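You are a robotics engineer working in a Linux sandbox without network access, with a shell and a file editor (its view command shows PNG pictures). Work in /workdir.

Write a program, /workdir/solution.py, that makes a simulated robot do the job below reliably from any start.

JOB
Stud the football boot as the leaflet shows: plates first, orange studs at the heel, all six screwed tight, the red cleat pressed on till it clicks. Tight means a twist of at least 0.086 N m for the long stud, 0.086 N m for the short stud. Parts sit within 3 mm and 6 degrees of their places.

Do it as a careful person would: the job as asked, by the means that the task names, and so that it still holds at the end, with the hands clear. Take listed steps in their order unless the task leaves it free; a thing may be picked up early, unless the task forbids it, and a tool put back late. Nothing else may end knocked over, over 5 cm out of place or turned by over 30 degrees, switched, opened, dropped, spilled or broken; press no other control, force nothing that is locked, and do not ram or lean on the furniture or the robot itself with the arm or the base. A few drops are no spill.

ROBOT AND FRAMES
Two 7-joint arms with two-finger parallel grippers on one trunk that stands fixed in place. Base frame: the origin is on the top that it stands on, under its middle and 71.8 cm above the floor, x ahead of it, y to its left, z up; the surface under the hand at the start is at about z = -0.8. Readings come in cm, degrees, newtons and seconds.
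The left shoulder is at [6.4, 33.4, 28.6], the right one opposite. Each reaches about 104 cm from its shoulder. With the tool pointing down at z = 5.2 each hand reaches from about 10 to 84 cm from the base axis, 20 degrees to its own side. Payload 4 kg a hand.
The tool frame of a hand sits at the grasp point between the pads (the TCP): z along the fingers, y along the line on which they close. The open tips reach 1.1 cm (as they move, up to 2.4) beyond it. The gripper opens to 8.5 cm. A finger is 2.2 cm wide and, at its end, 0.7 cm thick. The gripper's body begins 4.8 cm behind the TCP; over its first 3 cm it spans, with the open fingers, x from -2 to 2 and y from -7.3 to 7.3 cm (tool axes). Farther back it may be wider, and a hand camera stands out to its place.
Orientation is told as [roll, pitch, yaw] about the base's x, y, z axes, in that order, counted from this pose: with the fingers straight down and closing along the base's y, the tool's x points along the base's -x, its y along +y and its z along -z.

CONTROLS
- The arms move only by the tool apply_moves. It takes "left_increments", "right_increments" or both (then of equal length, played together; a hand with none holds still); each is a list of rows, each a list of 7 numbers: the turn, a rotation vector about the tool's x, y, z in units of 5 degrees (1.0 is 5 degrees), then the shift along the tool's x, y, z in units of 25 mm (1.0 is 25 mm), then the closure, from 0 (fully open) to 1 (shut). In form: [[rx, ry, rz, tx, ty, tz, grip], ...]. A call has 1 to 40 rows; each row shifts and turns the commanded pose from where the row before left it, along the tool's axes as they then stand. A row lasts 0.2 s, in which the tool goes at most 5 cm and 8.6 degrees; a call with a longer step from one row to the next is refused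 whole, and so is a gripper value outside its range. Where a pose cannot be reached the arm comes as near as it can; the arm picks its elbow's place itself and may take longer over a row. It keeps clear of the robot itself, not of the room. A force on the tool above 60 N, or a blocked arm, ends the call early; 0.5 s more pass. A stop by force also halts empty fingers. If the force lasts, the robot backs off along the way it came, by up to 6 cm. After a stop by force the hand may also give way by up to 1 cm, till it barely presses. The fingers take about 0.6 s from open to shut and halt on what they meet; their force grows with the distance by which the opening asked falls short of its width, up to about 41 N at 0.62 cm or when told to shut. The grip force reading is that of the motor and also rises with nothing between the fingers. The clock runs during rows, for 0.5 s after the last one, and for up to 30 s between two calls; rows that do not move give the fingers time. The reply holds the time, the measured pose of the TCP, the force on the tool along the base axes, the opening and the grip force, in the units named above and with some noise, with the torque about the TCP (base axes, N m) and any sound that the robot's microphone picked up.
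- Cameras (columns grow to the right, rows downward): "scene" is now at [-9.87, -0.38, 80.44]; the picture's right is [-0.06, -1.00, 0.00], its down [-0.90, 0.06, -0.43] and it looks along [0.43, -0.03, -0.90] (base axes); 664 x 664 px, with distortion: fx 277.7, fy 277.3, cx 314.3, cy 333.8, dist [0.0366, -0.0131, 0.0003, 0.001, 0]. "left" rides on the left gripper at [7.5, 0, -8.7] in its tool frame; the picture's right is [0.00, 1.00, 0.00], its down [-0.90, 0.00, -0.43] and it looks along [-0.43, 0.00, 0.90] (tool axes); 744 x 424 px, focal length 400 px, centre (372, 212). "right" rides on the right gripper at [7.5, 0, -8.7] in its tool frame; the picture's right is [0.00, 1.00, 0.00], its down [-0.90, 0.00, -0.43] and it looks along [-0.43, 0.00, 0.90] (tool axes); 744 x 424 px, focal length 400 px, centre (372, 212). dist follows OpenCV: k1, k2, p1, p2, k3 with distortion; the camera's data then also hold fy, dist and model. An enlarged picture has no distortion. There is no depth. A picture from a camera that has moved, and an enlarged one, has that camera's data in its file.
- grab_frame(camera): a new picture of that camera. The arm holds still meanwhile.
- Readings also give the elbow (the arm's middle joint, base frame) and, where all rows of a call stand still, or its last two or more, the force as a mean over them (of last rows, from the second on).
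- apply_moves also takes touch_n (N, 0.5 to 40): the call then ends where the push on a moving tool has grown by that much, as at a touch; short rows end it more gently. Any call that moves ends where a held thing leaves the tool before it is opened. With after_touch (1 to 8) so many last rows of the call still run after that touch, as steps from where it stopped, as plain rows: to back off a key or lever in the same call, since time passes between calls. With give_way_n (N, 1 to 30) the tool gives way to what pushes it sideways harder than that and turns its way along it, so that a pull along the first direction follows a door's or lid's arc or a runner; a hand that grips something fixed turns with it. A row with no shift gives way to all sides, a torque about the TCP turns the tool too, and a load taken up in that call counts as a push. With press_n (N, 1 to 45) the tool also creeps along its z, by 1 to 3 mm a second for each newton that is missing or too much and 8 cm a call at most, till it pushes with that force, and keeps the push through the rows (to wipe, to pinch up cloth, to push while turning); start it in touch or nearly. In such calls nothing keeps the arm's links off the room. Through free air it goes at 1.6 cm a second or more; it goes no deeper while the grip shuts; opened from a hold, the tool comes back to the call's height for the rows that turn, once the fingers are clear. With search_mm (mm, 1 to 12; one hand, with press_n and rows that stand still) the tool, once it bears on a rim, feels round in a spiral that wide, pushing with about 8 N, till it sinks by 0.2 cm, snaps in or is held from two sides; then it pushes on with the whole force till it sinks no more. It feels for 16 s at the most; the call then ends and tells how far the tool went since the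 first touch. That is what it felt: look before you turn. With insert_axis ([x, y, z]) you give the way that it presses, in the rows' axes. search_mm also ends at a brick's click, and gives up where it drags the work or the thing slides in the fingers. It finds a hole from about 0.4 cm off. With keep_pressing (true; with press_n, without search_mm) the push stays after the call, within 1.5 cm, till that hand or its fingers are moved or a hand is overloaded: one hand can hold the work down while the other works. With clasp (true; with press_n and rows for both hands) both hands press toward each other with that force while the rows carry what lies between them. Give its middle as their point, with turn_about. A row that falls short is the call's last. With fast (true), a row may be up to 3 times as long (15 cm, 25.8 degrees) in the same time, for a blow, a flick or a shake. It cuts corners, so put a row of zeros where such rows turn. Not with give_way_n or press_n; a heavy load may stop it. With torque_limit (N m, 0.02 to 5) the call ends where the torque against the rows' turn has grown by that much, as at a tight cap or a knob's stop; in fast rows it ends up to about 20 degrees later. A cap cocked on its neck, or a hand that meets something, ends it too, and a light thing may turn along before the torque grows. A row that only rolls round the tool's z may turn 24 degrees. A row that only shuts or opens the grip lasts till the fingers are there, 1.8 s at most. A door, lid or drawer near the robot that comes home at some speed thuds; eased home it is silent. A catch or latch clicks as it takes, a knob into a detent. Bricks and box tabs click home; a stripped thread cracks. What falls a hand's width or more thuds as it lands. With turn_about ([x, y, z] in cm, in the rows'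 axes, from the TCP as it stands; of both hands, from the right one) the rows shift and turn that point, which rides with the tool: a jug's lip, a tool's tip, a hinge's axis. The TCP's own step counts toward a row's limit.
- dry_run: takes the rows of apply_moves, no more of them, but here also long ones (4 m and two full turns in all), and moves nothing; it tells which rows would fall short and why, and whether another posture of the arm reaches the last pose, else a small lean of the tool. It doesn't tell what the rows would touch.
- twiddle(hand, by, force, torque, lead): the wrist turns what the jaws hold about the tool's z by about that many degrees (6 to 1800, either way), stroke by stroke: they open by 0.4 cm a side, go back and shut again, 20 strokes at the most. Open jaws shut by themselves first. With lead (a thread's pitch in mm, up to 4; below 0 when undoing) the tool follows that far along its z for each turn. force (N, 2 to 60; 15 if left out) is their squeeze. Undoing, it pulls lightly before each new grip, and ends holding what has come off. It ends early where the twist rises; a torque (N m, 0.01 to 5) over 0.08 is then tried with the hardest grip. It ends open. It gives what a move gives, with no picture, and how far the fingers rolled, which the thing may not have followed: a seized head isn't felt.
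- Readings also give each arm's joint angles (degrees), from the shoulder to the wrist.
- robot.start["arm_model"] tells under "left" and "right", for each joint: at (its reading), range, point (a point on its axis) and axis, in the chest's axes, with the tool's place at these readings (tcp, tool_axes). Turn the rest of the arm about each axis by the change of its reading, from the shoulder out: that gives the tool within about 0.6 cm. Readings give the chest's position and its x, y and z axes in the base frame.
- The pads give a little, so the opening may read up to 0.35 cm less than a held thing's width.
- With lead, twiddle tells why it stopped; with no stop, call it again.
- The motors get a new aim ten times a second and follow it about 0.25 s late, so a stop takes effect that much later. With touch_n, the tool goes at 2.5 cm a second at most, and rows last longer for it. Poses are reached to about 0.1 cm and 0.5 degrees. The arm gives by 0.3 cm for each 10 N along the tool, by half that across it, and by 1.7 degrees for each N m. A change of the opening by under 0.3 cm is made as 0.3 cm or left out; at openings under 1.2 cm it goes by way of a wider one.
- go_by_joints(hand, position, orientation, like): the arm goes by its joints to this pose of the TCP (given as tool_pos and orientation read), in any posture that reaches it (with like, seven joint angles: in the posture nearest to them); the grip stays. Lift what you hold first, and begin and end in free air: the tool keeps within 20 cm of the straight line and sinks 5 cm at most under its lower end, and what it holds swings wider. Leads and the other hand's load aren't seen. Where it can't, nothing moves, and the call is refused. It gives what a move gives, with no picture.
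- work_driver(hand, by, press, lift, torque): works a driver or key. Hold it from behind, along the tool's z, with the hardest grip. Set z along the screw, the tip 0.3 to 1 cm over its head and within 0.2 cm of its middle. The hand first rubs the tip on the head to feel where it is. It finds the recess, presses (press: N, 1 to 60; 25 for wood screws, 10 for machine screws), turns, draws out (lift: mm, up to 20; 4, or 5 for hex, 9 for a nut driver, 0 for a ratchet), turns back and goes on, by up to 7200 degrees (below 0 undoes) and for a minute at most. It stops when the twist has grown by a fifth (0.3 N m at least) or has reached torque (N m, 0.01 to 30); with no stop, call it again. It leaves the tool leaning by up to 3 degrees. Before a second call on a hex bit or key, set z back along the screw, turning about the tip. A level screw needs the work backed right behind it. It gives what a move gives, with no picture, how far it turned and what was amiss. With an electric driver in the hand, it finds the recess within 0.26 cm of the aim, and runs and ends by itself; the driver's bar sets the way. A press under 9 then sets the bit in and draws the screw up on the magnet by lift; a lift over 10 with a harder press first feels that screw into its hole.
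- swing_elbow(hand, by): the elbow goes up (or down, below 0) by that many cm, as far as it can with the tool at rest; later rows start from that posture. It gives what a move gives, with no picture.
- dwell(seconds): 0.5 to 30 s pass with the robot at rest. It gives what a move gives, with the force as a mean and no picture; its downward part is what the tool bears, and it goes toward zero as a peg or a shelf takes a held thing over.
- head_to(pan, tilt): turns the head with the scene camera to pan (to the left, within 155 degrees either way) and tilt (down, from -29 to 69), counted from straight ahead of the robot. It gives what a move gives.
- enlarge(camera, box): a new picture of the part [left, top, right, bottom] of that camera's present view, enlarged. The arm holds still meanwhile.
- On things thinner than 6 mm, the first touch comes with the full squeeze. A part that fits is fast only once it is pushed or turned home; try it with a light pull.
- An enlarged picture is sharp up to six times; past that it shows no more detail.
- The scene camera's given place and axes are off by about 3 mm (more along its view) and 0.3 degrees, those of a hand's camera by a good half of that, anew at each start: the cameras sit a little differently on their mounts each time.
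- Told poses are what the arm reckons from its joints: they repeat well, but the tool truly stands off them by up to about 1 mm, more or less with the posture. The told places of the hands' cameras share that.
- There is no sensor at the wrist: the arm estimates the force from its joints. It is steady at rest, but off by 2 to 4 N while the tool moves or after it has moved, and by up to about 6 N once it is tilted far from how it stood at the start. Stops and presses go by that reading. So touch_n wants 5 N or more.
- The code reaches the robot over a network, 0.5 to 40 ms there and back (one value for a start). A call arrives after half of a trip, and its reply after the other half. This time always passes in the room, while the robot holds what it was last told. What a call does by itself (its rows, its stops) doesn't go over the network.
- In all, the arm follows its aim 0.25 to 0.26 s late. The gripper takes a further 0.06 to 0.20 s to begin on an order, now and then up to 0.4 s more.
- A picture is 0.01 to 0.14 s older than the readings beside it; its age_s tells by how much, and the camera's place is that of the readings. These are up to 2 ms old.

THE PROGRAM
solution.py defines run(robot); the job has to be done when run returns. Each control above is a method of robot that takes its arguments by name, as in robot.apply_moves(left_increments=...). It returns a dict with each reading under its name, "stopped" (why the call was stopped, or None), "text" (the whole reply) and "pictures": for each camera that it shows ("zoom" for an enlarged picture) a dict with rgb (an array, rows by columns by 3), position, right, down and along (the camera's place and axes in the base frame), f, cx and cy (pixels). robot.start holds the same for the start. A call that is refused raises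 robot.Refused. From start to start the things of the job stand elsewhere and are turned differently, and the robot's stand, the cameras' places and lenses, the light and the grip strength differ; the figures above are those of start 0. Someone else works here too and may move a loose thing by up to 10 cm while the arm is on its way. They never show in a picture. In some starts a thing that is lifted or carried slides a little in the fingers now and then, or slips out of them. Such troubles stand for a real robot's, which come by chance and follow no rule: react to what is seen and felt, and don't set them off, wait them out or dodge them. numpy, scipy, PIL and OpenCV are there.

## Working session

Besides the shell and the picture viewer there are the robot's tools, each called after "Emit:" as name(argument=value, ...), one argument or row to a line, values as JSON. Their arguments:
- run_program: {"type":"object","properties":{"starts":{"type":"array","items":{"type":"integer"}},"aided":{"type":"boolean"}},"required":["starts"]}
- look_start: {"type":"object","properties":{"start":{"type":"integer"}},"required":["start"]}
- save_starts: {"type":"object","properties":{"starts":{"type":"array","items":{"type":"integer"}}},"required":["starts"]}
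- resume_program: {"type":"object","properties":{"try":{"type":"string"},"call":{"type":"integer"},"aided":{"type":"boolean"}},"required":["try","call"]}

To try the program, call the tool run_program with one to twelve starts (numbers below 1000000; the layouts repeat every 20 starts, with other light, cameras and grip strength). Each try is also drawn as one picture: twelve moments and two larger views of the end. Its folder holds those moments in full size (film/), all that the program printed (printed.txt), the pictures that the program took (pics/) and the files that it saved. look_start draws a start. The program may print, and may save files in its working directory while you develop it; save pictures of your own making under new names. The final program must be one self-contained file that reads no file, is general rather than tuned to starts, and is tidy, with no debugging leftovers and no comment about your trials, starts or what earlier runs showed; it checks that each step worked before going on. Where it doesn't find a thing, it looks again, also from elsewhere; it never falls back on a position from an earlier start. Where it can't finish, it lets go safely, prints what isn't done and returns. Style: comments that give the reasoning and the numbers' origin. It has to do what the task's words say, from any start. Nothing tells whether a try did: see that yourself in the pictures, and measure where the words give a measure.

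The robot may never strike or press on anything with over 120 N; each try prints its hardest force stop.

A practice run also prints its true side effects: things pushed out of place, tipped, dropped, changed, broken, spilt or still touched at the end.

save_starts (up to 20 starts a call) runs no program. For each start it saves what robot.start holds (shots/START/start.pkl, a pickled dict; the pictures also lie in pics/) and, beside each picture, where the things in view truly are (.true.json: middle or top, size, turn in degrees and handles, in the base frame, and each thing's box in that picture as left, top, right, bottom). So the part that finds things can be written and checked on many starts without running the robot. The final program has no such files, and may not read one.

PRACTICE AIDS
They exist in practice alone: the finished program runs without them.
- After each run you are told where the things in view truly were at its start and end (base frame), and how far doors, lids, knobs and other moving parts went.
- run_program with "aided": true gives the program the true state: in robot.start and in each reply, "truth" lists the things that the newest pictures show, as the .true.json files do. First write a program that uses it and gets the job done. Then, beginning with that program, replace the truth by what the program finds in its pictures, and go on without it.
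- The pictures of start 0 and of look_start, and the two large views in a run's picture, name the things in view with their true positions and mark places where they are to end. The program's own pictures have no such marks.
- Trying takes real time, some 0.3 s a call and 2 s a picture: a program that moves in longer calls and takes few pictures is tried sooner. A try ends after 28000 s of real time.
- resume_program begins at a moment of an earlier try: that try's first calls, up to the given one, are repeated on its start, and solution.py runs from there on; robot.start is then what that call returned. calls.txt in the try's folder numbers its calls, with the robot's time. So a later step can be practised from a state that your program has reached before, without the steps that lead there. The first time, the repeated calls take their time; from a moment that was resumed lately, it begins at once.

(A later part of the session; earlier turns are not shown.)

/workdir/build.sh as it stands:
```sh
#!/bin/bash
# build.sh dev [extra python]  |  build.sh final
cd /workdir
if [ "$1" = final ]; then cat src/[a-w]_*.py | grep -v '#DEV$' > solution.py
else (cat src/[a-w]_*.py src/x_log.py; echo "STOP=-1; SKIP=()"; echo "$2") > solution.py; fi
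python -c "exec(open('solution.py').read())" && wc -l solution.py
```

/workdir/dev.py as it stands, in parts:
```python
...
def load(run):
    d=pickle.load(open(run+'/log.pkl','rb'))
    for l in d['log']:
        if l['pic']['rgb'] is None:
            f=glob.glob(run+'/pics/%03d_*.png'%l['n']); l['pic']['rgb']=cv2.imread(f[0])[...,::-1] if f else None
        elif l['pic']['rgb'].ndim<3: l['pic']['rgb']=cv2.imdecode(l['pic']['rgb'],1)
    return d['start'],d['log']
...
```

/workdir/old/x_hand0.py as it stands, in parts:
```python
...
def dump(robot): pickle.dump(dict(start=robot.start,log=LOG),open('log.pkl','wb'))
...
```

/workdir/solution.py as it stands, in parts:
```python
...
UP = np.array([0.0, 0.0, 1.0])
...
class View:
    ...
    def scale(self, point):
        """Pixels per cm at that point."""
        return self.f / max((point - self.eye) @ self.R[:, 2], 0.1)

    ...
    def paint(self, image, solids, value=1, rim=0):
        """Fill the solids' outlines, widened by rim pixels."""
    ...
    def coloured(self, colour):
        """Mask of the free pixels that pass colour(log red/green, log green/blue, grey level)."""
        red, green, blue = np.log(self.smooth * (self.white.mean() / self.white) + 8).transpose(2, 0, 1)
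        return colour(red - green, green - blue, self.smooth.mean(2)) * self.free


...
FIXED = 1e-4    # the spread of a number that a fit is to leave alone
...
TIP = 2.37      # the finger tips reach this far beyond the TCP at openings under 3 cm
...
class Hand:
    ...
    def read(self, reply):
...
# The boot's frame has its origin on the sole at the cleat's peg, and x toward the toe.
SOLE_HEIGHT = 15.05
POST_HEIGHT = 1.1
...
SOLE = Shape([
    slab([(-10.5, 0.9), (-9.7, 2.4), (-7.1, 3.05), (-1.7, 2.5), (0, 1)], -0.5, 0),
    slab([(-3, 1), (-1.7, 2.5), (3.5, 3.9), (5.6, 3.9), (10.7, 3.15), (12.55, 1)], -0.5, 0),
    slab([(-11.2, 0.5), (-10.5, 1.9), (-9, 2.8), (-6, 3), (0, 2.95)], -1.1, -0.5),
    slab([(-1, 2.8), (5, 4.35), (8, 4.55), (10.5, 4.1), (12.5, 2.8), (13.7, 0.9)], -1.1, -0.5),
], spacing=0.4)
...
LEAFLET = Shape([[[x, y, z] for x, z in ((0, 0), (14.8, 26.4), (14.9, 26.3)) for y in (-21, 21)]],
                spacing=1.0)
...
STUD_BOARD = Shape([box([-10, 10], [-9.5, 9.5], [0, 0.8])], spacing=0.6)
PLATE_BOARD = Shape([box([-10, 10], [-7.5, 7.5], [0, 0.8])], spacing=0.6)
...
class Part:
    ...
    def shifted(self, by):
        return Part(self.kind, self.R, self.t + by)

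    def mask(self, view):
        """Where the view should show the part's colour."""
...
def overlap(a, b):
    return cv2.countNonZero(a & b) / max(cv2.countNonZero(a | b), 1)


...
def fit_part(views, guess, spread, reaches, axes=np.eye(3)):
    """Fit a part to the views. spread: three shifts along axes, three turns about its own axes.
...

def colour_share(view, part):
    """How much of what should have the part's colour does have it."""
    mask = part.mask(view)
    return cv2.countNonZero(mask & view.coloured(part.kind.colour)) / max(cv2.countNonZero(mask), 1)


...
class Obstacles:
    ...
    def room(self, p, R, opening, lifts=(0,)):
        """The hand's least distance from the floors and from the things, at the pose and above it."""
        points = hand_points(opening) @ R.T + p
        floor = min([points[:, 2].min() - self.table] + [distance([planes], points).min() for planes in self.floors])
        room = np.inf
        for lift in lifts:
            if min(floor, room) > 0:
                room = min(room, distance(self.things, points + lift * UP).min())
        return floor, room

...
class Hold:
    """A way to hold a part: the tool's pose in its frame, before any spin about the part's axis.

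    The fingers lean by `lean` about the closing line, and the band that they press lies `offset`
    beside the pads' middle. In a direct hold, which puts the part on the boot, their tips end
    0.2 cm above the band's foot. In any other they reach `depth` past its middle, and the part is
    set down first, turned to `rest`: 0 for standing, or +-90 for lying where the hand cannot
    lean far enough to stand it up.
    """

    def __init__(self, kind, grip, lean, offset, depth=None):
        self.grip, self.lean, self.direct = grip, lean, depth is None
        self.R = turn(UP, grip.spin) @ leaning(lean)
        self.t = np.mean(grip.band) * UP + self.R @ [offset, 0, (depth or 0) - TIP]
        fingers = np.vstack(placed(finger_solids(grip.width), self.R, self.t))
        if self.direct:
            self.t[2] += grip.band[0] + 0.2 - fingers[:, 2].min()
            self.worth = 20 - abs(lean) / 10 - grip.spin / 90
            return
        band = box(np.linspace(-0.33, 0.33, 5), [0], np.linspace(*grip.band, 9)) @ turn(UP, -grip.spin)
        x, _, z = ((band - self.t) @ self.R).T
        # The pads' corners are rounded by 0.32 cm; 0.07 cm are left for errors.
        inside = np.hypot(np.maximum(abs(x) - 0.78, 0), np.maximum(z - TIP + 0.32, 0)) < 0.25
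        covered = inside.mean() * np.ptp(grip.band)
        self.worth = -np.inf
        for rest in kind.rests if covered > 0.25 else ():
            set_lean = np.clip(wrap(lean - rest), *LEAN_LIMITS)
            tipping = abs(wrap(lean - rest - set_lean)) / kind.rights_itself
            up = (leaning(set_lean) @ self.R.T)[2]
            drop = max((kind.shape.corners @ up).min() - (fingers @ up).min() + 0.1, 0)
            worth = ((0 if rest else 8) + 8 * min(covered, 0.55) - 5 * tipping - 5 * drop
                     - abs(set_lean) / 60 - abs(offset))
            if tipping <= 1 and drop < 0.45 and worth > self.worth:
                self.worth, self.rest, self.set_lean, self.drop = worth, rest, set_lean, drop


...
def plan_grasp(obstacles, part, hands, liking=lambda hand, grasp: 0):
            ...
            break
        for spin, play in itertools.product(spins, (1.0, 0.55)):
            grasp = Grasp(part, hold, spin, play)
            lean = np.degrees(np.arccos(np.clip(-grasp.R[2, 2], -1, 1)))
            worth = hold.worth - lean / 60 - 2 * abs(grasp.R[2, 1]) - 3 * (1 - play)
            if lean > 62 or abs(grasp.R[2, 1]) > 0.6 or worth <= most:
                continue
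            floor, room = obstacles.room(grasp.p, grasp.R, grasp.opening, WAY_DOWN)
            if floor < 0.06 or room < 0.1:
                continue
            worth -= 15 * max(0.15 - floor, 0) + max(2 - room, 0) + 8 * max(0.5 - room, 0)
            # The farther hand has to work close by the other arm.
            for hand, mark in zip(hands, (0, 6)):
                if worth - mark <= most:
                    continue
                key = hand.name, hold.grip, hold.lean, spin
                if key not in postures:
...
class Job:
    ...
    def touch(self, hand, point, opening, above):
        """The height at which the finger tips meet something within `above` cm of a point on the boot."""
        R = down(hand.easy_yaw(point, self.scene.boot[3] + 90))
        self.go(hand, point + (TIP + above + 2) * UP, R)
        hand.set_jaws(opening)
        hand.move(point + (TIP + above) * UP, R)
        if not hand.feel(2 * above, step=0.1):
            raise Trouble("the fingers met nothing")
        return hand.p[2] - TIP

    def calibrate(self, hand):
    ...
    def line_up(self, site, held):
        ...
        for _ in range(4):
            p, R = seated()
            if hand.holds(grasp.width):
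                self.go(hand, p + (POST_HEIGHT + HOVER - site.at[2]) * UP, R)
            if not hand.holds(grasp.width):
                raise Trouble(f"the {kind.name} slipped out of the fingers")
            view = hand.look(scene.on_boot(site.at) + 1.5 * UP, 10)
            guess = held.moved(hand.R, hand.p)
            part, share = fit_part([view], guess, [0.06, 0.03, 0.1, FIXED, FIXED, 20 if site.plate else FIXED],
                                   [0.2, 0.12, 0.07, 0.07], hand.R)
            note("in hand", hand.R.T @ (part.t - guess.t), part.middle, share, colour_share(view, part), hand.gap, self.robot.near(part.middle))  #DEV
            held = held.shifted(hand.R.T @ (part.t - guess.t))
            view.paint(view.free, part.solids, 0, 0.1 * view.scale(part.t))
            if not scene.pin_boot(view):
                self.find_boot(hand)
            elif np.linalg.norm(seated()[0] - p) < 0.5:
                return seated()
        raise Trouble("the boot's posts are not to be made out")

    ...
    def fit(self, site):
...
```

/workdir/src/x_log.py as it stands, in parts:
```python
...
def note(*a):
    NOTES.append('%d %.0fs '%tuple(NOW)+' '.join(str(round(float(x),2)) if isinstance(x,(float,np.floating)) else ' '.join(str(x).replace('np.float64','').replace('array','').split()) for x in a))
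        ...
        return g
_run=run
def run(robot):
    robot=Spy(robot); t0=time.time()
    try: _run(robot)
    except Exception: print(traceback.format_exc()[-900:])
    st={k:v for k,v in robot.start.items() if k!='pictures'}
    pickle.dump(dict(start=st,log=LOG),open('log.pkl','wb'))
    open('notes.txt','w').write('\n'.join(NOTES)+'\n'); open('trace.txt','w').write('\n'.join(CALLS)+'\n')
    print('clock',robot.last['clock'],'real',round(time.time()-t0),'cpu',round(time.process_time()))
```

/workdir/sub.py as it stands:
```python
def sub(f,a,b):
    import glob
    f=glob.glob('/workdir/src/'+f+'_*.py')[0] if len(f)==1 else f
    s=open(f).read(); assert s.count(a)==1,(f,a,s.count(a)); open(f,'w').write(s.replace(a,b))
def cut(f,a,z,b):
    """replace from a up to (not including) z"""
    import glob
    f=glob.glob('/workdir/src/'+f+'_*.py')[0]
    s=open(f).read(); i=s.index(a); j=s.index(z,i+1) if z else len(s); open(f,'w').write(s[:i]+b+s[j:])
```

Emit:
run_program(
  starts=[0,3,2],
  aided=true,
)

```text
start 0: the program ran to its end; ended at 270 s after 161 calls; force stops 0; side effects: none; picture: runs/016_start0/film.png
truly, at the start (base frame, cm): football boot middle [24.5, 0.4, 7.2], turned -93.0 degrees; black stud plate middle [27.9, 19.7, 1.7], turned -85.0 degrees; blue stud plate middle [32.1, 28.2, 1.7], turned -85.0 degrees; green stud plate middle [22.2, 27.3, 1.7], turned -85.0 degrees; long stud middle [31.8, -38.3, 0.2], turned -147.0 degrees; long stud middle [39.3, -16.7, 1.0], turned 30.0 degrees; short stud middle [29.4, -23.5, 0.7], turned 149.0 degrees; short stud middle [38.2, -29.5, 0.7], turned -85.0 degrees; short stud middle [25.2, -18.6, 0.7], turned -85.0 degrees; short stud middle [33.1, -22.3, 0.7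], turned -43.0 degrees; centre cleat middle [38.9, -25.7, 0.8], turned 40.0 degrees; football boot leaflet middle [55.2, -23.8, 12.4], turned -85.0 degrees; sticker middle [37.0, 4.0, -0.8], turned -75.0 degrees
truly, at the end (base frame, cm): football boot middle [24.5, 0.4, 7.2], turned -93.0 degrees; black stud plate middle [25.1, 9.2, 14.7], turned -93.0 degrees; blue stud plate middle [24.4, -2.8, 14.7], turned -93.0 degrees; green stud plate middle [24.1, -8.4, 14.7], turned -93.0 degrees; long stud middle [31.8, -38.3, 0.2], turned -147.0 degrees; long stud middle [39.3, -16.7, 1.0], turned 30.0 degrees; short stud middle [29.4, -23.5, 0.7], turned 149.0 degrees; short stud middle [38.2, -29.5, 0.7], turned -85.0 degrees; short stud middle [25.2, -18.6, 0.7], turned -85.0 degrees; short stud middle [33.1, -22.3, 0.7], turned -43.0 degrees; centre cleat middle [38.9, -25.7, 0.8], turned 40.0 degrees; football boot leaflet middle [55.2, -23.8, 12.4], turned -85.0 degrees; lamp head middle [65.0, 46.0, 33.5], turned to 0.1 degrees (shut 0.0, open 30.0); nail brush middle [36.1, 57.6, 0.9], turned -85.0 degrees; boot stud board middle [31.7, -24.1, -0.4], turned -85.0 degrees; lamp switch middle [69.8, 48.6, 40.8], turned to 60.0 degrees (shut 0.0, open 60.0)
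truly, parts that move: lamp head turns from 0 (shut) to 30 (open) degrees: 0.1 at the start, 0.1 to 0.1 on the way, 0.1 at the end; lamp switch turns from 0 (shut) to 60 (open) degrees: 60 at the start, 60 to 60 on the way, 60 at the end; right desk drawer slides from 0 (shut) to 260 (open) mm: 0 at the start, 0 to 0 on the way, 0 at the end; left desk drawer slides from 0 (shut) to 260 (open) mm: 0 at the start, 0 to 0 on the way, 0 at the end
lution.py", line 1769, in persist
    return step(*arguments)
  File "solution.py", line 1742, in fit
    held = self.fetch(site)
  File "solution.py", line 1576, in fetch
    part, views = self.find_part(kind)
                  ~~~~~~~~~~~~~~^^^^^^
  File "solution.py", line 1500, in find_part
    part, views = self.measure(kind, spot)
                  ~~~~~~~~~~~~^^^^^^^^^^^^
  File "solution.py", line 1479, in measure
    return (measure_plate if isinstance(kind, Plate) else measure_round)(views, kind, spot), views
           ~~~~~~~~~~~~~~~~~~~~~~~~~~~~~~~~~~~~~~~~~~~~~~~~~~~~~~~~~~~~~^^^^^^^^^^^^^^^^^^^
  File "solution.py", line 912, in measure_round
    fits += [fitted(part.turned(FINGERS_DOWN).shifted(part.R[:, 2] * (kind.band[1] - kind.height)))
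                                                                      ^^^^^^^^^
AttributeError: 'Kind' object has no attribute 'band'

clock 269.8 real 332 cpu 26

start 3: the program ran to its end; ended at 259 s after 157 calls; force stops 0; side effects: none; picture: runs/016_start3/film.png
truly, at the start (base frame, cm): football boot middle [20.4, 4.6, 7.5], turned -92.0 degrees; black stud plate middle [23.4, 22.9, 2.0], turned -88.0 degrees; blue stud plate middle [28.2, 31.0, 2.0], turned -88.0 degrees; green stud plate middle [18.2, 30.7, 2.0], turned -88.0 degrees; long stud middle [21.6, -30.5, 1.2], turned 52.0 degrees; long stud middle [30.6, -14.9, 1.2], turned -88.0 degrees; short stud middle [23.2, -25.3, 1.0], turned 136.0 degrees; short stud middle [30.3, -30.2, 1.0], turned -159.0 degrees; short stud middle [21.5, -14.7, 1.0], turned -14.0 degrees; short stud middle [26.1, -20.2, 1.0], turned -146.0 degrees; centre cleat middle [33.8, -20.5, 1.0], turned -77.0 degrees; football boot leaflet middle [47.4, -18.1, 12.7], turned -90.0 degrees; right insole middle [57.0, 18.6, 0.0], turned 8.0 degrees; left insole middle [56.5, 19.5, -0.4], turned 10.0 degrees; insole ball middle [66.0, 20.1, 0.0], turned to -0.0 degrees (shut -50.0, open 65.0); insole ball middle [65.5, 20.9, -0.4], turned to -0.0 degrees (shut -50.0, open 65.0)
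truly, at the end (base frame, cm): football boot middle [20.4, 4.6, 7.5], turned -92.0 degrees; black stud plate middle [20.7, 13.3, 15.0], turned -92.0 degrees; blue stud plate middle [20.3, 1.4, 15.0], turned -93.0 degrees; green stud plate middle [20.1, -4.2, 15.0], turned -92.0 degrees; long stud middle [21.6, -30.5, 1.2], turned 52.0 degrees; long stud middle [30.6, -14.9, 1.2], turned -88.0 degrees; short stud middle [23.2, -25.3, 1.0], turned 136.0 degrees; short stud middle [30.3, -30.2, 1.0], turned -159.0 degrees; short stud middle [21.5, -14.7, 1.0], turned -14.0 degrees; short stud middle [26.1, -20.2, 1.0], turned -146.0 degrees; centre cleat middle [33.8, -20.5, 1.0], turned -77.0 degrees; football boot leaflet middle [47.4, -18.1, 12.7], turned -90.0 degrees; lamp head middle [61.9, 47.0, 33.8], turned to 0.1 degrees (shut 0.0, open 30.0); lamp switch middle [67.0, 49.3, 41.1], turned to 60.0 degrees (shut 0.0, open 60.0); nail brush middle [34.8, 60.4, 1.1], turned -88.0 degrees; boot stud board middle [24.8, -21.1, -0.2], turned -88.0 degrees
truly, parts that move: insole ball turns from -50 (shut) to 65 (open) degrees: -0 at the start, -0 to -0 on the way, -0 at the end; insole ball turns from -50 (shut) to 65 (open) degrees: -0 at the start, -0 to -0 on the way, -0 at the end; lamp head turns from 0 (shut) to 30 (open) degrees: 0.1 at the start, 0.1 to 0.1 on the way, 0.1 at the end; insole ball turns from -50 (shut) to 65 (open) degrees: -0 at the start, -0 to -0 on the way, -0 at the end; lamp switch turns from 0 (shut) to 60 (open) degrees: 60 at the start, 60 to 60 on the way, 60 at the end; left desk drawer slides from 0 (shut) to 260 (open) mm: 0 at the start, 0 to 0 on the way, 0 at the end; right desk drawer slides from 0 (shut) to 260 (open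) mm: 0 at the start, 0 to 0 on the way, 0 at the end
lution.py", line 1769, in persist
    return step(*arguments)
  File "solution.py", line 1742, in fit
    held = self.fetch(site)
  File "solution.py", line 1576, in fetch
    part, views = self.find_part(kind)
                  ~~~~~~~~~~~~~~^^^^^^
  File "solution.py", line 1500, in find_part
    part, views = self.measure(kind, spot)
                  ~~~~~~~~~~~~^^^^^^^^^^^^
  File "solution.py", line 1479, in measure
    return (measure_plate if isinstance(kind, Plate) else measure_round)(views, kind, spot), views
           ~~~~~~~~~~~~~~~~~~~~~~~~~~~~~~~~~~~~~~~~~~~~~~~~~~~~~~~~~~~~~^^^^^^^^^^^^^^^^^^^
  File "solution.py", line 912, in measure_round
    fits += [fitted(part.turned(FINGERS_DOWN).shifted(part.R[:, 2] * (kind.band[1] - kind.height)))
                                                                      ^^^^^^^^^
AttributeError: 'Kind' object has no attribute 'band'

clock 258.9 real 333 cpu 26

start 2: the program ran to its end; ended at 283 s after 164 calls; force stops 0; side effects: none; picture: runs/016_start2/film.png
truly, at the start (base frame, cm): football boot middle [27.5, 6.1, 7.8], turned -103.0 degrees; black stud plate middle [33.0, 24.8, 2.2], turned -97.0 degrees; blue stud plate middle [38.9, 32.1, 2.2], turned -97.0 degrees; green stud plate middle [29.0, 33.3, 2.2], turned -97.0 degrees; long stud middle [19.0, -30.8, 0.7], turned -142.0 degrees; long stud middle [32.9, -12.9, 1.5], turned -61.0 degrees; short stud middle [22.8, -20.7, 1.2], turned -175.0 degrees; short stud middle [35.2, -28.4, 1.2], turned 54.0 degrees; short stud middle [24.0, -16.3, 1.2], turned -22.0 degrees; short stud middle [29.9, -20.0, 1.2], turned 40.0 degrees; centre cleat middle [33.7,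 -19.6, 1.3], turned -97.0 degrees; football boot leaflet middle [50.3, -21.7, 13.0], turned -99.0 degrees; boot stud board middle [27.7, -18.9, 0.1], turned -97.0 degrees; sticker middle [38.7, 7.4, -0.3], turned -87.0 degrees
truly, at the end (base frame, cm): football boot middle [27.5, 6.1, 7.8], turned -103.0 degrees; black stud plate middle [29.6, 14.8, 15.2], turned -104.0 degrees; blue stud plate middle [26.8, 3.0, 15.2], turned -104.0 degrees; green stud plate middle [25.6, -2.4, 15.2], turned -103.0 degrees; long stud middle [19.0, -30.8, 0.7], turned -142.0 degrees; long stud middle [32.9, -12.9, 1.5], turned -61.0 degrees; short stud middle [22.8, -20.7, 1.2], turned -175.0 degrees; short stud middle [35.2, -28.4, 1.2], turned 54.0 degrees; short stud middle [24.0, -16.3, 1.2], turned -22.0 degrees; short stud middle [29.9, -20.0, 1.2], turned 40.0 degrees; centre cleat middle [33.7, -19.6, 1.3], turned -97.0 degrees; football boot leaflet middle [50.3, -21.7, 13.0], turned -99.0 degrees; boot stud board middle [27.7, -18.9, 0.1], turned -97.0 degrees; bar of soap middle [26.6, 62.4, 2.1], turned -103.0 degrees; sticker middle [38.7, 7.4, -0.3], turned -87.0 degrees; sponge middle [40.9, 60.6, 1.3]
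truly, parts that move: lamp head turns from 0 (shut) to 30 (open) degrees: 0.1 at the start, 0.1 to 0.1 on the way, 0.1 at the end; left desk drawer slides from 0 (shut) to 260 (open) mm: 0 at the start, 0 to 0 on the way, 0 at the end; right desk drawer slides from 0 (shut) to 260 (open) mm: 0 at the start, 0 to 0 on the way, 0 at the end; lamp switch turns from 0 (shut) to 60 (open) degrees: 60 at the start, 60 to 60 on the way, 60 at the end
lution.py", line 1769, in persist
    return step(*arguments)
  File "solution.py", line 1742, in fit
    held = self.fetch(site)
  File "solution.py", line 1576, in fetch
    part, views = self.find_part(kind)
                  ~~~~~~~~~~~~~~^^^^^^
  File "solution.py", line 1500, in find_part
    part, views = self.measure(kind, spot)
                  ~~~~~~~~~~~~^^^^^^^^^^^^
  File "solution.py", line 1479, in measure
    return (measure_plate if isinstance(kind, Plate) else measure_round)(views, kind, spot), views
           ~~~~~~~~~~~~~~~~~~~~~~~~~~~~~~~~~~~~~~~~~~~~~~~~~~~~~~~~~~~~~^^^^^^^^^^^^^^^^^^^
  File "solution.py", line 912, in measure_round
    fits += [fitted(part.turned(FINGERS_DOWN).shifted(part.R[:, 2] * (kind.band[1] - kind.height)))
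                                                                      ^^^^^^^^^
AttributeError: 'Kind' object has no attribute 'band'

clock 282.8 real 337 cpu 32
```

```bash
cd /workdir && for r in 0 3 2; do echo == $r; cut -c1-170 runs/016_start$r/notes.txt | grep  ' cal \|in hand\|settled\|touch\|search\|is on\|TROUBLE\|closed\|TEXT' | grep -v 'row 1.\]'; done; tail -1 runs/016_start0/trace.txt; tail -2 runs/016_start0/calls.txt | cut -c1-200
```

```text
== 0
28 61s cal right [ 24.58 1.63 14.21 267.11 -0.04 -0.22 0.13 -0.02 0.05 0.03] [0.76 0.78 0.72 0.84]
50 106s cal left [ 24.61 1.62 14.14 266.79 -0.12 0.02 0.02 -0.31 -0.09 0.1 ] [0.71 0.73 0.74 0.76]
68 135s closed [-0.03 -0. -0.04] 2.6
72 142s in hand [-0.01 -0.02 -0.02] [23.95 -8.29 18.56] 0.73 0.95 2.6 green [23.9, -8.3, 18.5] y-93.0 t0
78 148s settled [ 0.07 -0.01 1.44]
79 151s touch [ 0.08 -0.05 -0.11] [-0.4 0.9 1.4]
85 157s is on [-0.04 -0.02 -0. ] 0.84 0.92 green [24.1, -8.4, 14.7] y-93.0 t0
106 191s closed [ 0.06 0.05 -0.03] 0.8
110 197s in hand [-0.13 -0.02 0.45] [24.42 -2.66 18.08] 0.55 0.91 0.8 blue [24.4, -2.7, 18.1] y-93.0 t0
112 198s in hand [ 0.08 -0. 0.01] [24.38 -2.89 18.53] 0.9 0.91 0.8 blue [24.4, -2.9, 18.6] y-93.0 t0
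114 201s settled [-0.02 0.02 1.43]
115 204s touch [-0.02 -0.02 -0.09] [-0.2 1. 4.9]
121 212s is on [-0.03 -0.03 0. ] 0.84 0.94 blue [24.4, -2.8, 14.7] y-93.0 t0
139 241s closed [ 0.01 -0.01 -0.06] 2.6
143 245s in hand [ 0. -0.01 -0.02] [25.04 9.33 18.48] 0.83 0.95 2.6 black [25.0, 9.3, 18.5] y-93.0 t0
145 248s settled [0.01 0.01 1.46]
146 251s touch [ 0.07 -0.02 -0.08] [-0.2 0.7 -0.5]
152 257s is on [ 0.02 -0.05 -0. ] 0.8 0.94 black [25.1, 9.2, 14.7] y-93.0 t0
== 3
31 64s cal right [ 20.45 5.79 14.33 267.46 0.12 -0.19 0.26 -0.22 -0.06 0.19] [0.87 0.86 0.76 0.89]
52 107s cal left [ 20.37 5.77 14.36 267.77 -0.11 0.01 -0.14 -0.06 -0.07 -0.06] [0.76 0.78 0.81 0.79]
69 134s closed [ 0.02 -0.01 0.04] 2.59
73 140s in hand [-0.03 0.03 0.03] [19.88 -4.31 18.81] 0.89 0.97 2.59 green [20.0, -4.3, 18.8] y-93.0 t0
77 144s settled [-0.02 -0.03 1.47]
78 147s touch [-0.03 -0.03 -0.04] [2.4 0. 5.2]
84 154s is on [-0.01 0.01 0. ] 0.83 0.93 green [20.1, -4.2, 15.0] y-92.0 t0
103 183s closed [-0.03 0.01 0.03] 2.59
107 189s in hand [-0.04 0.03 0. ] [20.14 1.36 18.81] 0.85 0.96 2.59 blue [20.2, 1.4, 18.8] y-93.0 t1
111 193s settled [0.01 0.05 1.46]
112 196s touch [0.09 0.04 0.06] [ 1.8 -0.1 3. ]
118 202s is on [0.02 0.05 0. ] 0.85 0.94 blue [20.3, 1.4, 15.0] y-93.0 t0
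135 230s closed [ 0.06 0.04 -0. ] 2.59
139 234s in hand [ 0.04 0.03 -0.12] [20.76 13.34 18.91] 0.86 0.96 2.59 black [20.8, 13.4, 18.9] y-92.0 t0
141 237s settled [-0.01 -0.01 1.45]
142 240s touch [ 0.08 -0.1 0.08] [2.3 0.5 5.3]
148 246s is on [-0.05 -0.06 0. ] 0.8 0.96 black [20.7, 13.3, 15.0] y-92.0 t0
== 2
30 67s cal right [ 27.76 7.37 14.65 256.61 -0.08 -0. -0.08 0.08 0.11 -0.11] [0.84 0.86 0.75 0.87]
52 111s cal left [ 27.8 7.34 14.63 256.31 -0.14 0.06 0.2 -0.1 -0.26 0.15] [0.66 0.73 0.76 0.75]
72 142s closed [-0.01 -0.05 0.02] 2.6
76 148s in hand [0.02 0.01 0.06] [25.36 -2.42 19.05] 0.87 0.95 2.6 green [25.4, -2.4, 19.0] y-104.0 t1
78 150s settled [-0.02 -0.01 1.45]
79 154s touch [ 0.13 -0.03 0.01] [-0.4 2.5 8.6]
85 160s is on [0.05 0.01 0. ] 0.81 0.92 green [25.6, -2.4, 15.2] y-103.0 t0
105 194s closed [ 0.03 -0.01 -0. ] 0.8
109 200s in hand [-0. 0.03 0.06] [26.77 3. 19.01] 0.93 0.92 0.8 blue [26.8, 3.0, 19.0] y-104.0 t0
113 204s settled [ 0.03 -0.03 1.44]
114 207s touch [ 0.04 -0.06 -0.01] [-1. -0.7 8.2]
120 216s is on [ 0.04 -0.02 0. ] 0.82 0.94 blue [26.8, 3.0, 15.2] y-104.0 t0
138 246s closed [-0.05 -0. 0.01] 0.8
142 250s in hand [-0.02 0. 0.06] [29.69 14.68 18.98] 0.75 0.91 0.8 black [29.7, 14.7, 19.0] y-104.0 t0
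148 257s settled [-0.05 -0.02 1.45]
149 260s touch [-0. -0. -0.02] [-0.5 -1.7 7.7]
155 268s is on [-0.06 0.06 -0. ] 0.8 0.95 black [29.6, 14.8, 15.2] y-104.0 t0
161 enlarge right measure red cleat
160 269.8 s apply_moves
161 269.9 s enlarge
```

```bash
cd /workdir && cat > e2.py <<'EOF'
from sub import *
sub('e','(kind.band[1] - kind.height)','(kind.grips[0].band[1] - kind.height)')
sub('d','SOLE_HEIGHT = 15.05','SOLE_HEIGHT = 15.0')
sub('h','''        return hand.p[2] - TIP
''','''        # By the time that the touch is felt, pads and boot have given by 0.04 cm.
        return hand.p[2] - TIP + 0.04
''')
sub('g','self.t[2] += grip.band[0] + 0.2 - fingers','self.t[2] += grip.band[0] + 0.15 - fingers')
sub('g','    0.2 cm above the band','    0.15 cm above the band')
sub('g','if floor < 0.06 or room < 0.1:','if floor < (-0.1 if hold.direct and part.tilt < 1 else 0.06) or room < 0.1:')
sub('g','if min(floor, room) > 0:','if min(floor + 0.1, room) > 0:')
sub('h','''            part, share = fit_part([view], guess, [0.06, 0.03, 0.1, FIXED, FIXED, 20 if site.plate else FIXED],
                                   [0.2, 0.12, 0.07, 0.07], hand.R)
''','''            part, share = fit_held(view, guess, hand.R)
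''')
sub('e','''def colour_share(''','''def fit_held(view, guess, tool):
    """Fit a part that is held between the fingers and may have slid down in them."""
    def fitted(slide):
        spread = [0.05 + 0.2 * slide, 0.03, 0.1, FIXED, FIXED, 20 if isinstance(guess.kind, Stud) else FIXED]
        part, share = fit_part([view], guess.shifted(-slide * UP), spread, [0.2, 0.12, 0.07, 0.07], tool)
        return part, share, share + overlap(part.mask(view), seen) - 0.1 * slide

    seen = view.coloured(guess.kind.colour) & view.paint(np.zeros_like(view.free), guess.solids, 1, view.scale(guess.t))
    return max(map(fitted, (0, 0.3, 0.6, 0.9)), key=lambda fit: fit[2])[:2]


def colour_share(''')
s=open('src/x_log.py').read()
s=s.replace('_run=run\n','''_run=run
STATES={}; STATE=None
SH=[SOLE,LEAFLET,STUD_BOARD,PLATE_BOARD]
def save_state(J):
    sc=J.scene
    STATES[J.robot.n]=pickle.dumps(dict(n=J.robot.n,hands=[{k:getattr(h,k) for k in('mount','white','aim_p','aim_R','opening')} for h in J.hands],
      scene={k:getattr(sc,k) for k in('table','mount','white')},places={SH.index(k):v for k,v in sc.places.items()},
      sites=[{k:getattr(s,k) for k in('filled','clicked','done','turned')} for s in sc.sites]))
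_prep=Job.prepare
def prep(J):
    if not STATE: return _prep(J)
    import base64
    d=pickle.loads(base64.b64decode(STATE)); J.robot.n=d['n']
    for h,v in zip(J.hands,d['hands']): vars(h).update(v)
    for h,v in zip(J.scene.sites,d['sites']): vars(h).update(v)
    vars(J.scene).update(d['scene']); J.scene.places={SH[k]:v for k,v in d['places'].items()}
Job.prepare=prep
def saving(f):
    def g(J,*a):
        save_state(J); note('STATE',f.__name__); return f(J,*a)
    return g
Job.fit=saving(Job.fit); Job.is_on=saving(Job.is_on)
''').replace("    open('notes.txt'","    pickle.dump(STATES,open('states.pkl','wb'))\n    open('notes.txt'").replace("traceback.format_exc()[-900:]","'\\n'.join(l for l in traceback.format_exc().split('\\n') if '^^' not in l)[-450:]")
open('src/x_log.py','w').write(s)
open('st.py','w').write('''import sys,pickle,base64
print("STATE=%r"%base64.b64encode(pickle.load(open(sys.argv[1]+'/states.pkl','rb'))[int(sys.argv[2])]))
''')
EOF
python e2.py && ./build.sh dev && python -m pyflakes solution.py 2>&1 | head; grep -n "\.width\b\|\.band\b\|straight\|holding" src/[a-w]*.py | grep -v "grasp.width\|grip\." 
```

```text
1866 solution.py
python3.13: No module named pyflakes
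src/a_base.py:54:    """Tool axes with the fingers straight down; the camera looks toward heading yaw."""
src/a_base.py:93:        With the third joint at 0 the elbow stands straight above the line from
src/a_base.py:136:        """The posture that q at the pose turns into as the tool rises straight to z, or None."""
src/c_hand.py:95:        """Go along a straight line. 8 degrees a row stay under the limit of 8.6."""
src/c_hand.py:102:        """Go straight up; a part that drops out of the fingers stops the call but not the rise."""
src/c_hand.py:146:        """Push straight down with that force. Tells whether something clicked."""
src/e_parts.py:162:    fits += [fitted(part.turned(FINGERS_DOWN).shifted(part.R[:, 2] * (kind.grips[0].band[1] - kind.height)))
src/f_scene.py:104:            # The sole's outline is modelled more roughly than the straight edges of the others.
src/g_plan.py:40:        """The posture for a pose, if the arm can come straight down to it with its forearm clear."""
```

Emit:
run_program(
  starts=[0,3],
  aided=true,
)

```text
start 0: the program ran to its end; ended at 2073 s after 1232 calls; force stops 1, the hardest at 60 N; side effects: none; picture: runs/017_start0/film.png
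truly, at the start (base frame, cm): football boot middle [24.5, 0.4, 7.2], turned -93.0 degrees; black stud plate middle [27.9, 19.7, 1.7], turned -85.0 degrees; blue stud plate middle [32.1, 28.2, 1.7], turned -85.0 degrees; green stud plate middle [22.2, 27.3, 1.7], turned -85.0 degrees; long stud middle [31.8, -38.3, 0.2], turned -147.0 degrees; long stud middle [39.3, -16.7, 1.0], turned 30.0 degrees; short stud middle [29.4, -23.5, 0.7], turned 149.0 degrees; short stud middle [38.2, -29.5, 0.7], turned -85.0 degrees; short stud middle [25.2, -18.6, 0.7], turned -85.0 degrees; short stud middle [33.1, -22.3, 0.7], turned -43.0 degrees; centre cleat middle [38.9, -25.7, 0.8], turned 40.0 degrees; football boot leaflet middle [55.2, -23.8, 12.4], turned -85.0 degrees; sticker middle [37.0, 4.0, -0.8], turned -75.0 degrees
truly, at the end (base frame, cm): football boot middle [23.7, 1.9, 7.2], turned -94.0 degrees; black stud plate middle [24.2, 10.6, 14.7], turned -94.0 degrees; blue stud plate middle [23.3, -1.4, 14.7], turned -94.0 degrees; green stud plate middle [23.1, -7.0, 14.7], turned -95.0 degrees; long stud middle [26.2, 10.5, 16.0], turned -140.0 degrees; long stud middle [22.3, 10.8, 15.6], turned -95.0 degrees; short stud middle [26.1, -1.5, 15.3], turned 108.0 degrees; short stud middle [20.9, -6.8, 15.3], turned 56.0 degrees; short stud middle [25.1, -7.1, 15.8], turned -71.0 degrees; short stud middle [20.7, -1.1, 15.3], turned -83.0 degrees; centre cleat middle [23.7, 3.1, 15.0], turned -28.0 degrees; lamp head middle [65.0, 46.0, 33.5], turned to 0.1 degrees (shut 0.0, open 30.0); lamp switch middle [69.8, 48.6, 40.8], turned to 60.0 degrees (shut 0.0, open 60.0); nail brush middle [36.1, 57.6, 0.9], turned -85.0 degrees; sponge middle [28.3, 56.6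, 0.8]; wash bowl middle [54.5, 52.9, 3.6], turned -85.0 degrees
truly, parts that move: lamp head turns from 0 (shut) to 30 (open) degrees: 0.1 at the start, 0.1 to 0.1 on the way, 0.1 at the end; lamp switch turns from 0 (shut) to 60 (open) degrees: 60 at the start, 60 to 60 on the way, 60 at the end; right desk drawer slides from 0 (shut) to 260 (open) mm: 0 at the start, 0 to 0 on the way, 0 at the end; left desk drawer slides from 0 (shut) to 260 (open) mm: 0 at the start, 0 to 0 on the way, 0 at the end
Trouble: the first long stud on the black plate stands 2.8 mm too high
Trouble: the first long stud on the black plate stands 2.9 mm too high
Trouble: the first long stud on the black plate stands 2.7 mm too high
Trouble: the first long stud on the black plate stands 2.6 mm too high
Trouble: the second long stud on the black plate is not in its place
Trouble: no loose long stud is to be seen
Trouble: no loose long stud is to be seen
Trouble: no loose long stud is to be seen
Trouble: the first short stud on the blue plate stands 2.4 mm too high
Trouble: row 1 steps farther than a row can; nothing moved
Trouble: row 1 steps farther than a row can; nothing moved
Trouble: row 1 steps farther than a row can; nothing moved
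Trouble: the second short stud on the blue plate stands 2.4 mm too high
Trouble: row 1 steps farther than a row can; nothing moved
Trouble: row 1 steps farther than a row can; nothing moved
Trouble: row 1 steps farther than a row can; nothing moved
Trouble: the short stud is no longer where it was
Trouble: turning the first short stud on the green plate was stopped
Trouble: the right hand was stopped on its way
Trouble: row 1 steps farther than a row can; nothing moved
Trouble: the boot has moved
Trouble: the boot has moved
Trouble: the boot has moved
Trouble: the boot has moved
clock 2072.7 real 2966 cpu 60

start 3: the program ran to its end; ended at 2004 s after 1141 calls; force stops 0; side effects: none; picture: runs/017_start3/film.png
truly, at the start (base frame, cm): football boot middle [20.4, 4.6, 7.5], turned -92.0 degrees; black stud plate middle [23.4, 22.9, 2.0], turned -88.0 degrees; blue stud plate middle [28.2, 31.0, 2.0], turned -88.0 degrees; green stud plate middle [18.2, 30.7, 2.0], turned -88.0 degrees; long stud middle [21.6, -30.5, 1.2], turned 52.0 degrees; long stud middle [30.6, -14.9, 1.2], turned -88.0 degrees; short stud middle [23.2, -25.3, 1.0], turned 136.0 degrees; short stud middle [30.3, -30.2, 1.0], turned -159.0 degrees; short stud middle [21.5, -14.7, 1.0], turned -14.0 degrees; short stud middle [26.1, -20.2, 1.0], turned -146.0 degrees; centre cleat middle [33.8, -20.5, 1.0], turned -77.0 degrees; football boot leaflet middle [47.4, -18.1, 12.7], turned -90.0 degrees; right insole middle [57.0, 18.6, 0.0], turned 8.0 degrees; left insole middle [56.5, 19.5, -0.4], turned 10.0 degrees; insole ball middle [66.0, 20.1, 0.0], turned to -0.0 degrees (shut -50.0, open 65.0); insole ball middle [65.5, 20.9, -0.4], turned to -0.0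 degrees (shut -50.0, open 65.0)
truly, at the end (base frame, cm): football boot middle [20.4, 3.5, 7.5], turned -93.0 degrees; black stud plate middle [20.9, 12.2, 14.9], turned -93.0 degrees; blue stud plate middle [20.3, 0.3, 14.9], turned -93.0 degrees; green stud plate middle [20.0, -5.3, 14.9], turned -92.0 degrees; long stud middle [22.8, 12.2, 15.8], turned 48.0 degrees; long stud middle [18.9, 12.4, 15.8], turned -48.0 degrees; short stud middle [22.9, 0.2, 15.5], turned 99.0 degrees; short stud middle [22.0, -5.4, 15.5], turned 94.0 degrees; short stud middle [17.8, -5.1, 15.5], turned -44.0 degrees; short stud middle [17.5, 0.5, 15.5], turned 166.0 degrees; centre cleat middle [20.5, 4.7, 15.2], turned -171.0 degrees; lamp head middle [61.9, 47.0, 33.8], turned to 0.1 degrees (shut 0.0, open 30.0); lamp switch middle [67.0, 49.3, 41.1], turned to 60.0 degrees (shut 0.0, open 60.0); nail brush middle [34.8, 60.4, 1.1], turned -88.0 degrees; sponge middle [25.8, 59.5, 1.0]; wash bowl middle [51.8, 54.4, 3.9], turned -88.0 degrees
truly, parts that move: insole ball turns from -50 (shut) to 65 (open) degrees: -0 at the start, -0 to -0 on the way, -0 at the end; insole ball turns from -50 (shut) to 65 (open) degrees: -0 at the start, -0 to -0 on the way, -0 at the end; lamp head turns from 0 (shut) to 30 (open) degrees: 0.1 at the start, 0.1 to 0.1 on the way, 0.1 at the end; insole ball turns from -50 (shut) to 65 (open) degrees: -0 at the start, -0 to -0 on the way, -0 at the end; lamp switch turns from 0 (shut) to 60 (open) degrees: 60 at the start, 60 to 60 on the way, 60 at the end; left desk drawer slides from 0 (shut) to 260 (open) mm: 0 at the start, 0 to 0 on the way, 0 at the end; right desk drawer slides from 0 (shut) to 260 (open) mm: 0 at the start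, 0 to 0 on the way, 0 at the end
Trouble: turning the second short stud on the green plate was stopped
Trouble: the second short stud on the green plate is not between the fingers
Trouble: row 1 steps farther than a row can; nothing moved
Trouble: row 1 steps farther than a row can; nothing moved
clock 2003.8 real 3294 cpu 53
```

```bash
cd /workdir && awk '/SITE first long/{f=1} /SITE second long/{f=0} f' runs/017_start3/notes.txt | grep -v ' find \| loose \|row 1.\]\|STATE' | cut -c1-210; echo ......; awk '/SITE first short stud on the blue/{f=1} /SITE second short/{f=0} f' runs/017_start3/notes.txt | grep -v ' find \| loose \|row 1.\]\|STATE' | cut -c1-170 | awk 'NR<22 || NR%4==0 || NR>40'
```

```text
198 333s SITE first long stud on the black plate
208 348s [((1.72), 2), ((0.77), 178), ((0.38), 172), ((0.38), 33)]
208 348s long stud [ 30.6 -14.94 1.24] 0.0 0.9 0.78
208 348s head shift [ 0.1 -0.22 0. ]
208 348s grasp right [ 30.6 -14.94 2.76] [ 0. -0. -1.] [0.86 0.52 0. ] 19.79 2.7 {'lean': 0, 'direct': True, 't': ([0. , 0. , 2.52]), 'worth': 20.0} ((0.1656005034443304), (2.161735778159482)) (([ 30.6 , -14.94
212 355s near [ 30.6 -14.95 1.23] [ 0. -0.01 -0. ] 0.86 0.84
221 365s closed [-0.01 -0. 0.03] 1.73
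225 371s in hand [-0.01 0.01 0.03] [18.61 13.45 19.31] 0.83 0.73 1.73 long [18.6, 13.5, 19.3] y-121.0 t0
225 371s pin [ 20.39 5.78 14.42 267.54] [ 0.02 -0.03 0. 0.15] [0.87]
229 375s settled [-0.03 -0.03 1.16]
230 377s touch [-0.02 0.03 0.57] [ 0.9 -2.6 4.6]
236 384s pin [ 20.4 5.8 14.42 267.4 ] [ 0.01 0.02 0. -0.14] [0.66]
236 384s is on [-0.06 0.01 -0. ] 0.81 0.68 long [18.8, 13.5, 16.3] y-119.0 t0
242 402s stroke 270.0 [1.73, 1.73] 18.5 [ 0. 0.04 -0.02] [ 0.2 -0.1 -0.5] long [18.8, 13.5, 16.3] y-32.0 t0
246 417s stroke 540.0 [1.73, 1.68] 18.2 [ 0. -0.01 -0.04] [ 1.6 0.7 -3.6] long [18.8, 13.5, 16.2] y54.0 t0
250 433s stroke 810.0 [1.68, 1.68] 19.9 [ 0.01 0.04 -0. ] [ 2.4 1.5 -1.5] long [18.8, 13.5, 16.2] y143.0 t0
254 447s stroke 1080.0 [1.68, 1.68] 19.7 [-0.02 0.02 0.1 ] [ 2.5 0. -1.3] long [18.8, 13.5, 16.1] y-128.0 t0
258 461s stroke 1350.0 [1.68, 1.68] 19.8 [-0.02 0.03 0.09] [ 2.5 1.3 -0.5] long [18.8, 13.5, 16.0] y-37.0 t0
262 476s stroke 1620.0 [1.63, 1.63] 19.1 [0.02 0.01 0.03] [ 1.2 1.2 -3.7] long [18.8, 13.5, 16.0] y52.0 t0
266 492s stroke 1890.0 [1.63, 1.68] 19.8 [ 0.02 -0.02 0.06] [ 2.9 1.1 -4.2] long [18.8, 13.5, 15.9] y143.0 t0
293 519s stroke 2160.0 [1.63, 1.63, 1.63, 1.63, 1.63, 1.63, 1.63, 1.63, 1.63, 1.63, 1.63, 1.63, 1.63, 1.63, 1.68, 1.68, 1.68, 1.68, 1.68, 1.68, 1.68, 1.68, 1.68, 1.68, 1.68] 19.5 [ 0.02 -0.01 0.07] [ 1.8 1.3 -3
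320 547s stroke 2430.0 [1.63, 1.63, 1.63, 1.63, 1.63, 1.63, 1.63, 1.63, 1.63, 1.63, 1.63, 1.63, 1.63, 1.63, 1.63, 1.63, 1.63, 1.63, 1.63, 1.63, 1.63, 1.63, 1.63, 1.68, 1.68] 19.7 [0. 0.02 0.12] [ 1.4 0.7 -1.5] 
325 558s stroke 2452.5 [1.68, 1.73, 1.8] 21.9 [-0.09 0.06 0.13] [ 0.7 0.6 -0.9] long [18.8, 13.5, 15.8] y-44.0 t0
330 564s stroke 2475.0 [1.73, 1.68, 1.75] 19.9 [-0.1 0.08 0.08] [0.1 2.1 0.1] long [18.8, 13.6, 15.8] y-50.0 t0
337 577s pin [ 20.4 5.87 14.42 267.42] [0. 0.07 0. 0.02] [0.74]
337 577s is on [-0.03 0.01 -0. ] 0.84 0.6 long [18.8, 13.6, 15.8] y-50.0 t0
343 586s height 0.17 False
......
460 804s SITE first short stud on the blue plate
470 821s [((1.81), 0), ((0.82), 178), ((0.62), 38), ((0.39), 152)]
470 821s short stud [ 26.14 -20.28 0.97] 0.0 0.89 0.9
470 821s head shift [ 0.11 -0.19 0. ]
470 821s grasp right [ 26.28 -20.2 2.85] [-0.15 -0.09 -0.98] [ 0.84 0.52 -0.17] 18.08 2.7 {'lean': -10, 'direct': True, 't': ([-0.17, 0. , 2.62]), 'worth': 19.0} ((0.1523
474 829s near [ 26.14 -20.28 0.98] [-0. 0.01 0.01] 0.87 0.94
479 835s closed [ 0.03 -0. -0.01] 1.8
483 841s in hand [-0.03 -0.01 -0.02] [17.41 1.74 19.15] 0.79 0.85 1.8 short [17.4, 1.7, 19.1] y180.0 t0
483 841s pin [ 20.45 6.02 14.42 267.51] [0.05 0. 0. 0.07] [0.87]
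486 844s settled [-0.01 0.01 1.19]
488 847s touch [0.01 0.02 0.63] [ 1.1 -0.1 -0.2]
494 854s pin [ 20.45 6.02 14.42 267.54] [ 0.01 -0.01 0. 0.03] [0.8]
494 854s is on [-0.04 0.01 0. ] 0.88 0.68 short [17.6, 1.7, 16.0] y180.0 t0
500 870s stroke 270.0 [1.68, 1.68] 18.7 [ 0.03 -0.05 -0.07] [ 3.1 0.3 -0.3] short [17.6, 1.7, 16.0] y-87.0 t0
504 884s stroke 540.0 [1.68, 1.68] 19.3 [-0.01 0.01 -0. ] [ 1.9 -0.6 -0.9] short [17.6, 1.7, 15.9] y4.0 t0
508 899s stroke 810.0 [1.68, 1.68] 19.5 [ 0.02 -0.01 -0. ] [ 1.8 0.9 -3.3] short [17.6, 1.7, 15.8] y94.0 t0
512 914s stroke 1080.0 [1.63, 1.63] 19.5 [ 0.02 -0.04 0.08] [ 5.4 1.1 -0.5] short [17.6, 1.7, 15.8] y-176.0 t0
516 928s stroke 1350.0 [1.44, 1.44] 18.5 [ 0.02 -0.01 0.31] [ 3.3 -1.5 2.4] short [17.6, 1.7, 15.7] y-86.0 t0
521 936s stroke 1395.0 [1.73, 1.73] 17.2 [-0.04 0.03 0.12] [ 2.8 0.3 -0.1] short [17.6, 1.7, 15.7] y-132.0 t0
525 943s stroke 1440.0 [1.73, 1.68] 18.2 [-0.02 -0. 0.1 ] [ 2.5 0.6 -1.3] short [17.6, 1.7, 15.7] y-179.0 t0
529 950s stroke 1485.0 [1.68, 1.68] 19.6 [-0.03 0.05 0.1 ] [ 2.6 -0.2 -1.1] short [17.6, 1.7, 15.7] y135.0 t0
541 970s stroke 1620.0 [1.63, 1.63] 19.2 [-0.1 0.06 0.03] [ 2.4 2.1 -1.5] short [17.6, 1.7, 15.7] y-2.0 t0
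557 997s stroke 1800.0 [1.63, 1.63] 19.3 [-0.08 0.06 0.03] [ 1.6 1. -1.7] short [17.6, 1.7, 15.6] y178.0 t0
573 1024s stroke 1980.0 [1.68, 1.68] 19.3 [-0.11 0.08 0.03] [ 2.6 2.2 -1.6] short [17.6, 1.7, 15.6] y-2.0 t0
601 1058s stroke 2160.0 [1.63, 1.63, 1.63, 1.63, 1.68] 19.6 [-0.09 0.05 -0. ] [ 1.2 -0.1 -0.5] short [17.6, 1.7, 15.5] y179.0 t0
617 1077s is on [-0.05 0.01 0. ] 0.91 0.56 short [17.3, 1.6, 15.5] y165.0 t0
623 1086s height 0.16 False
```

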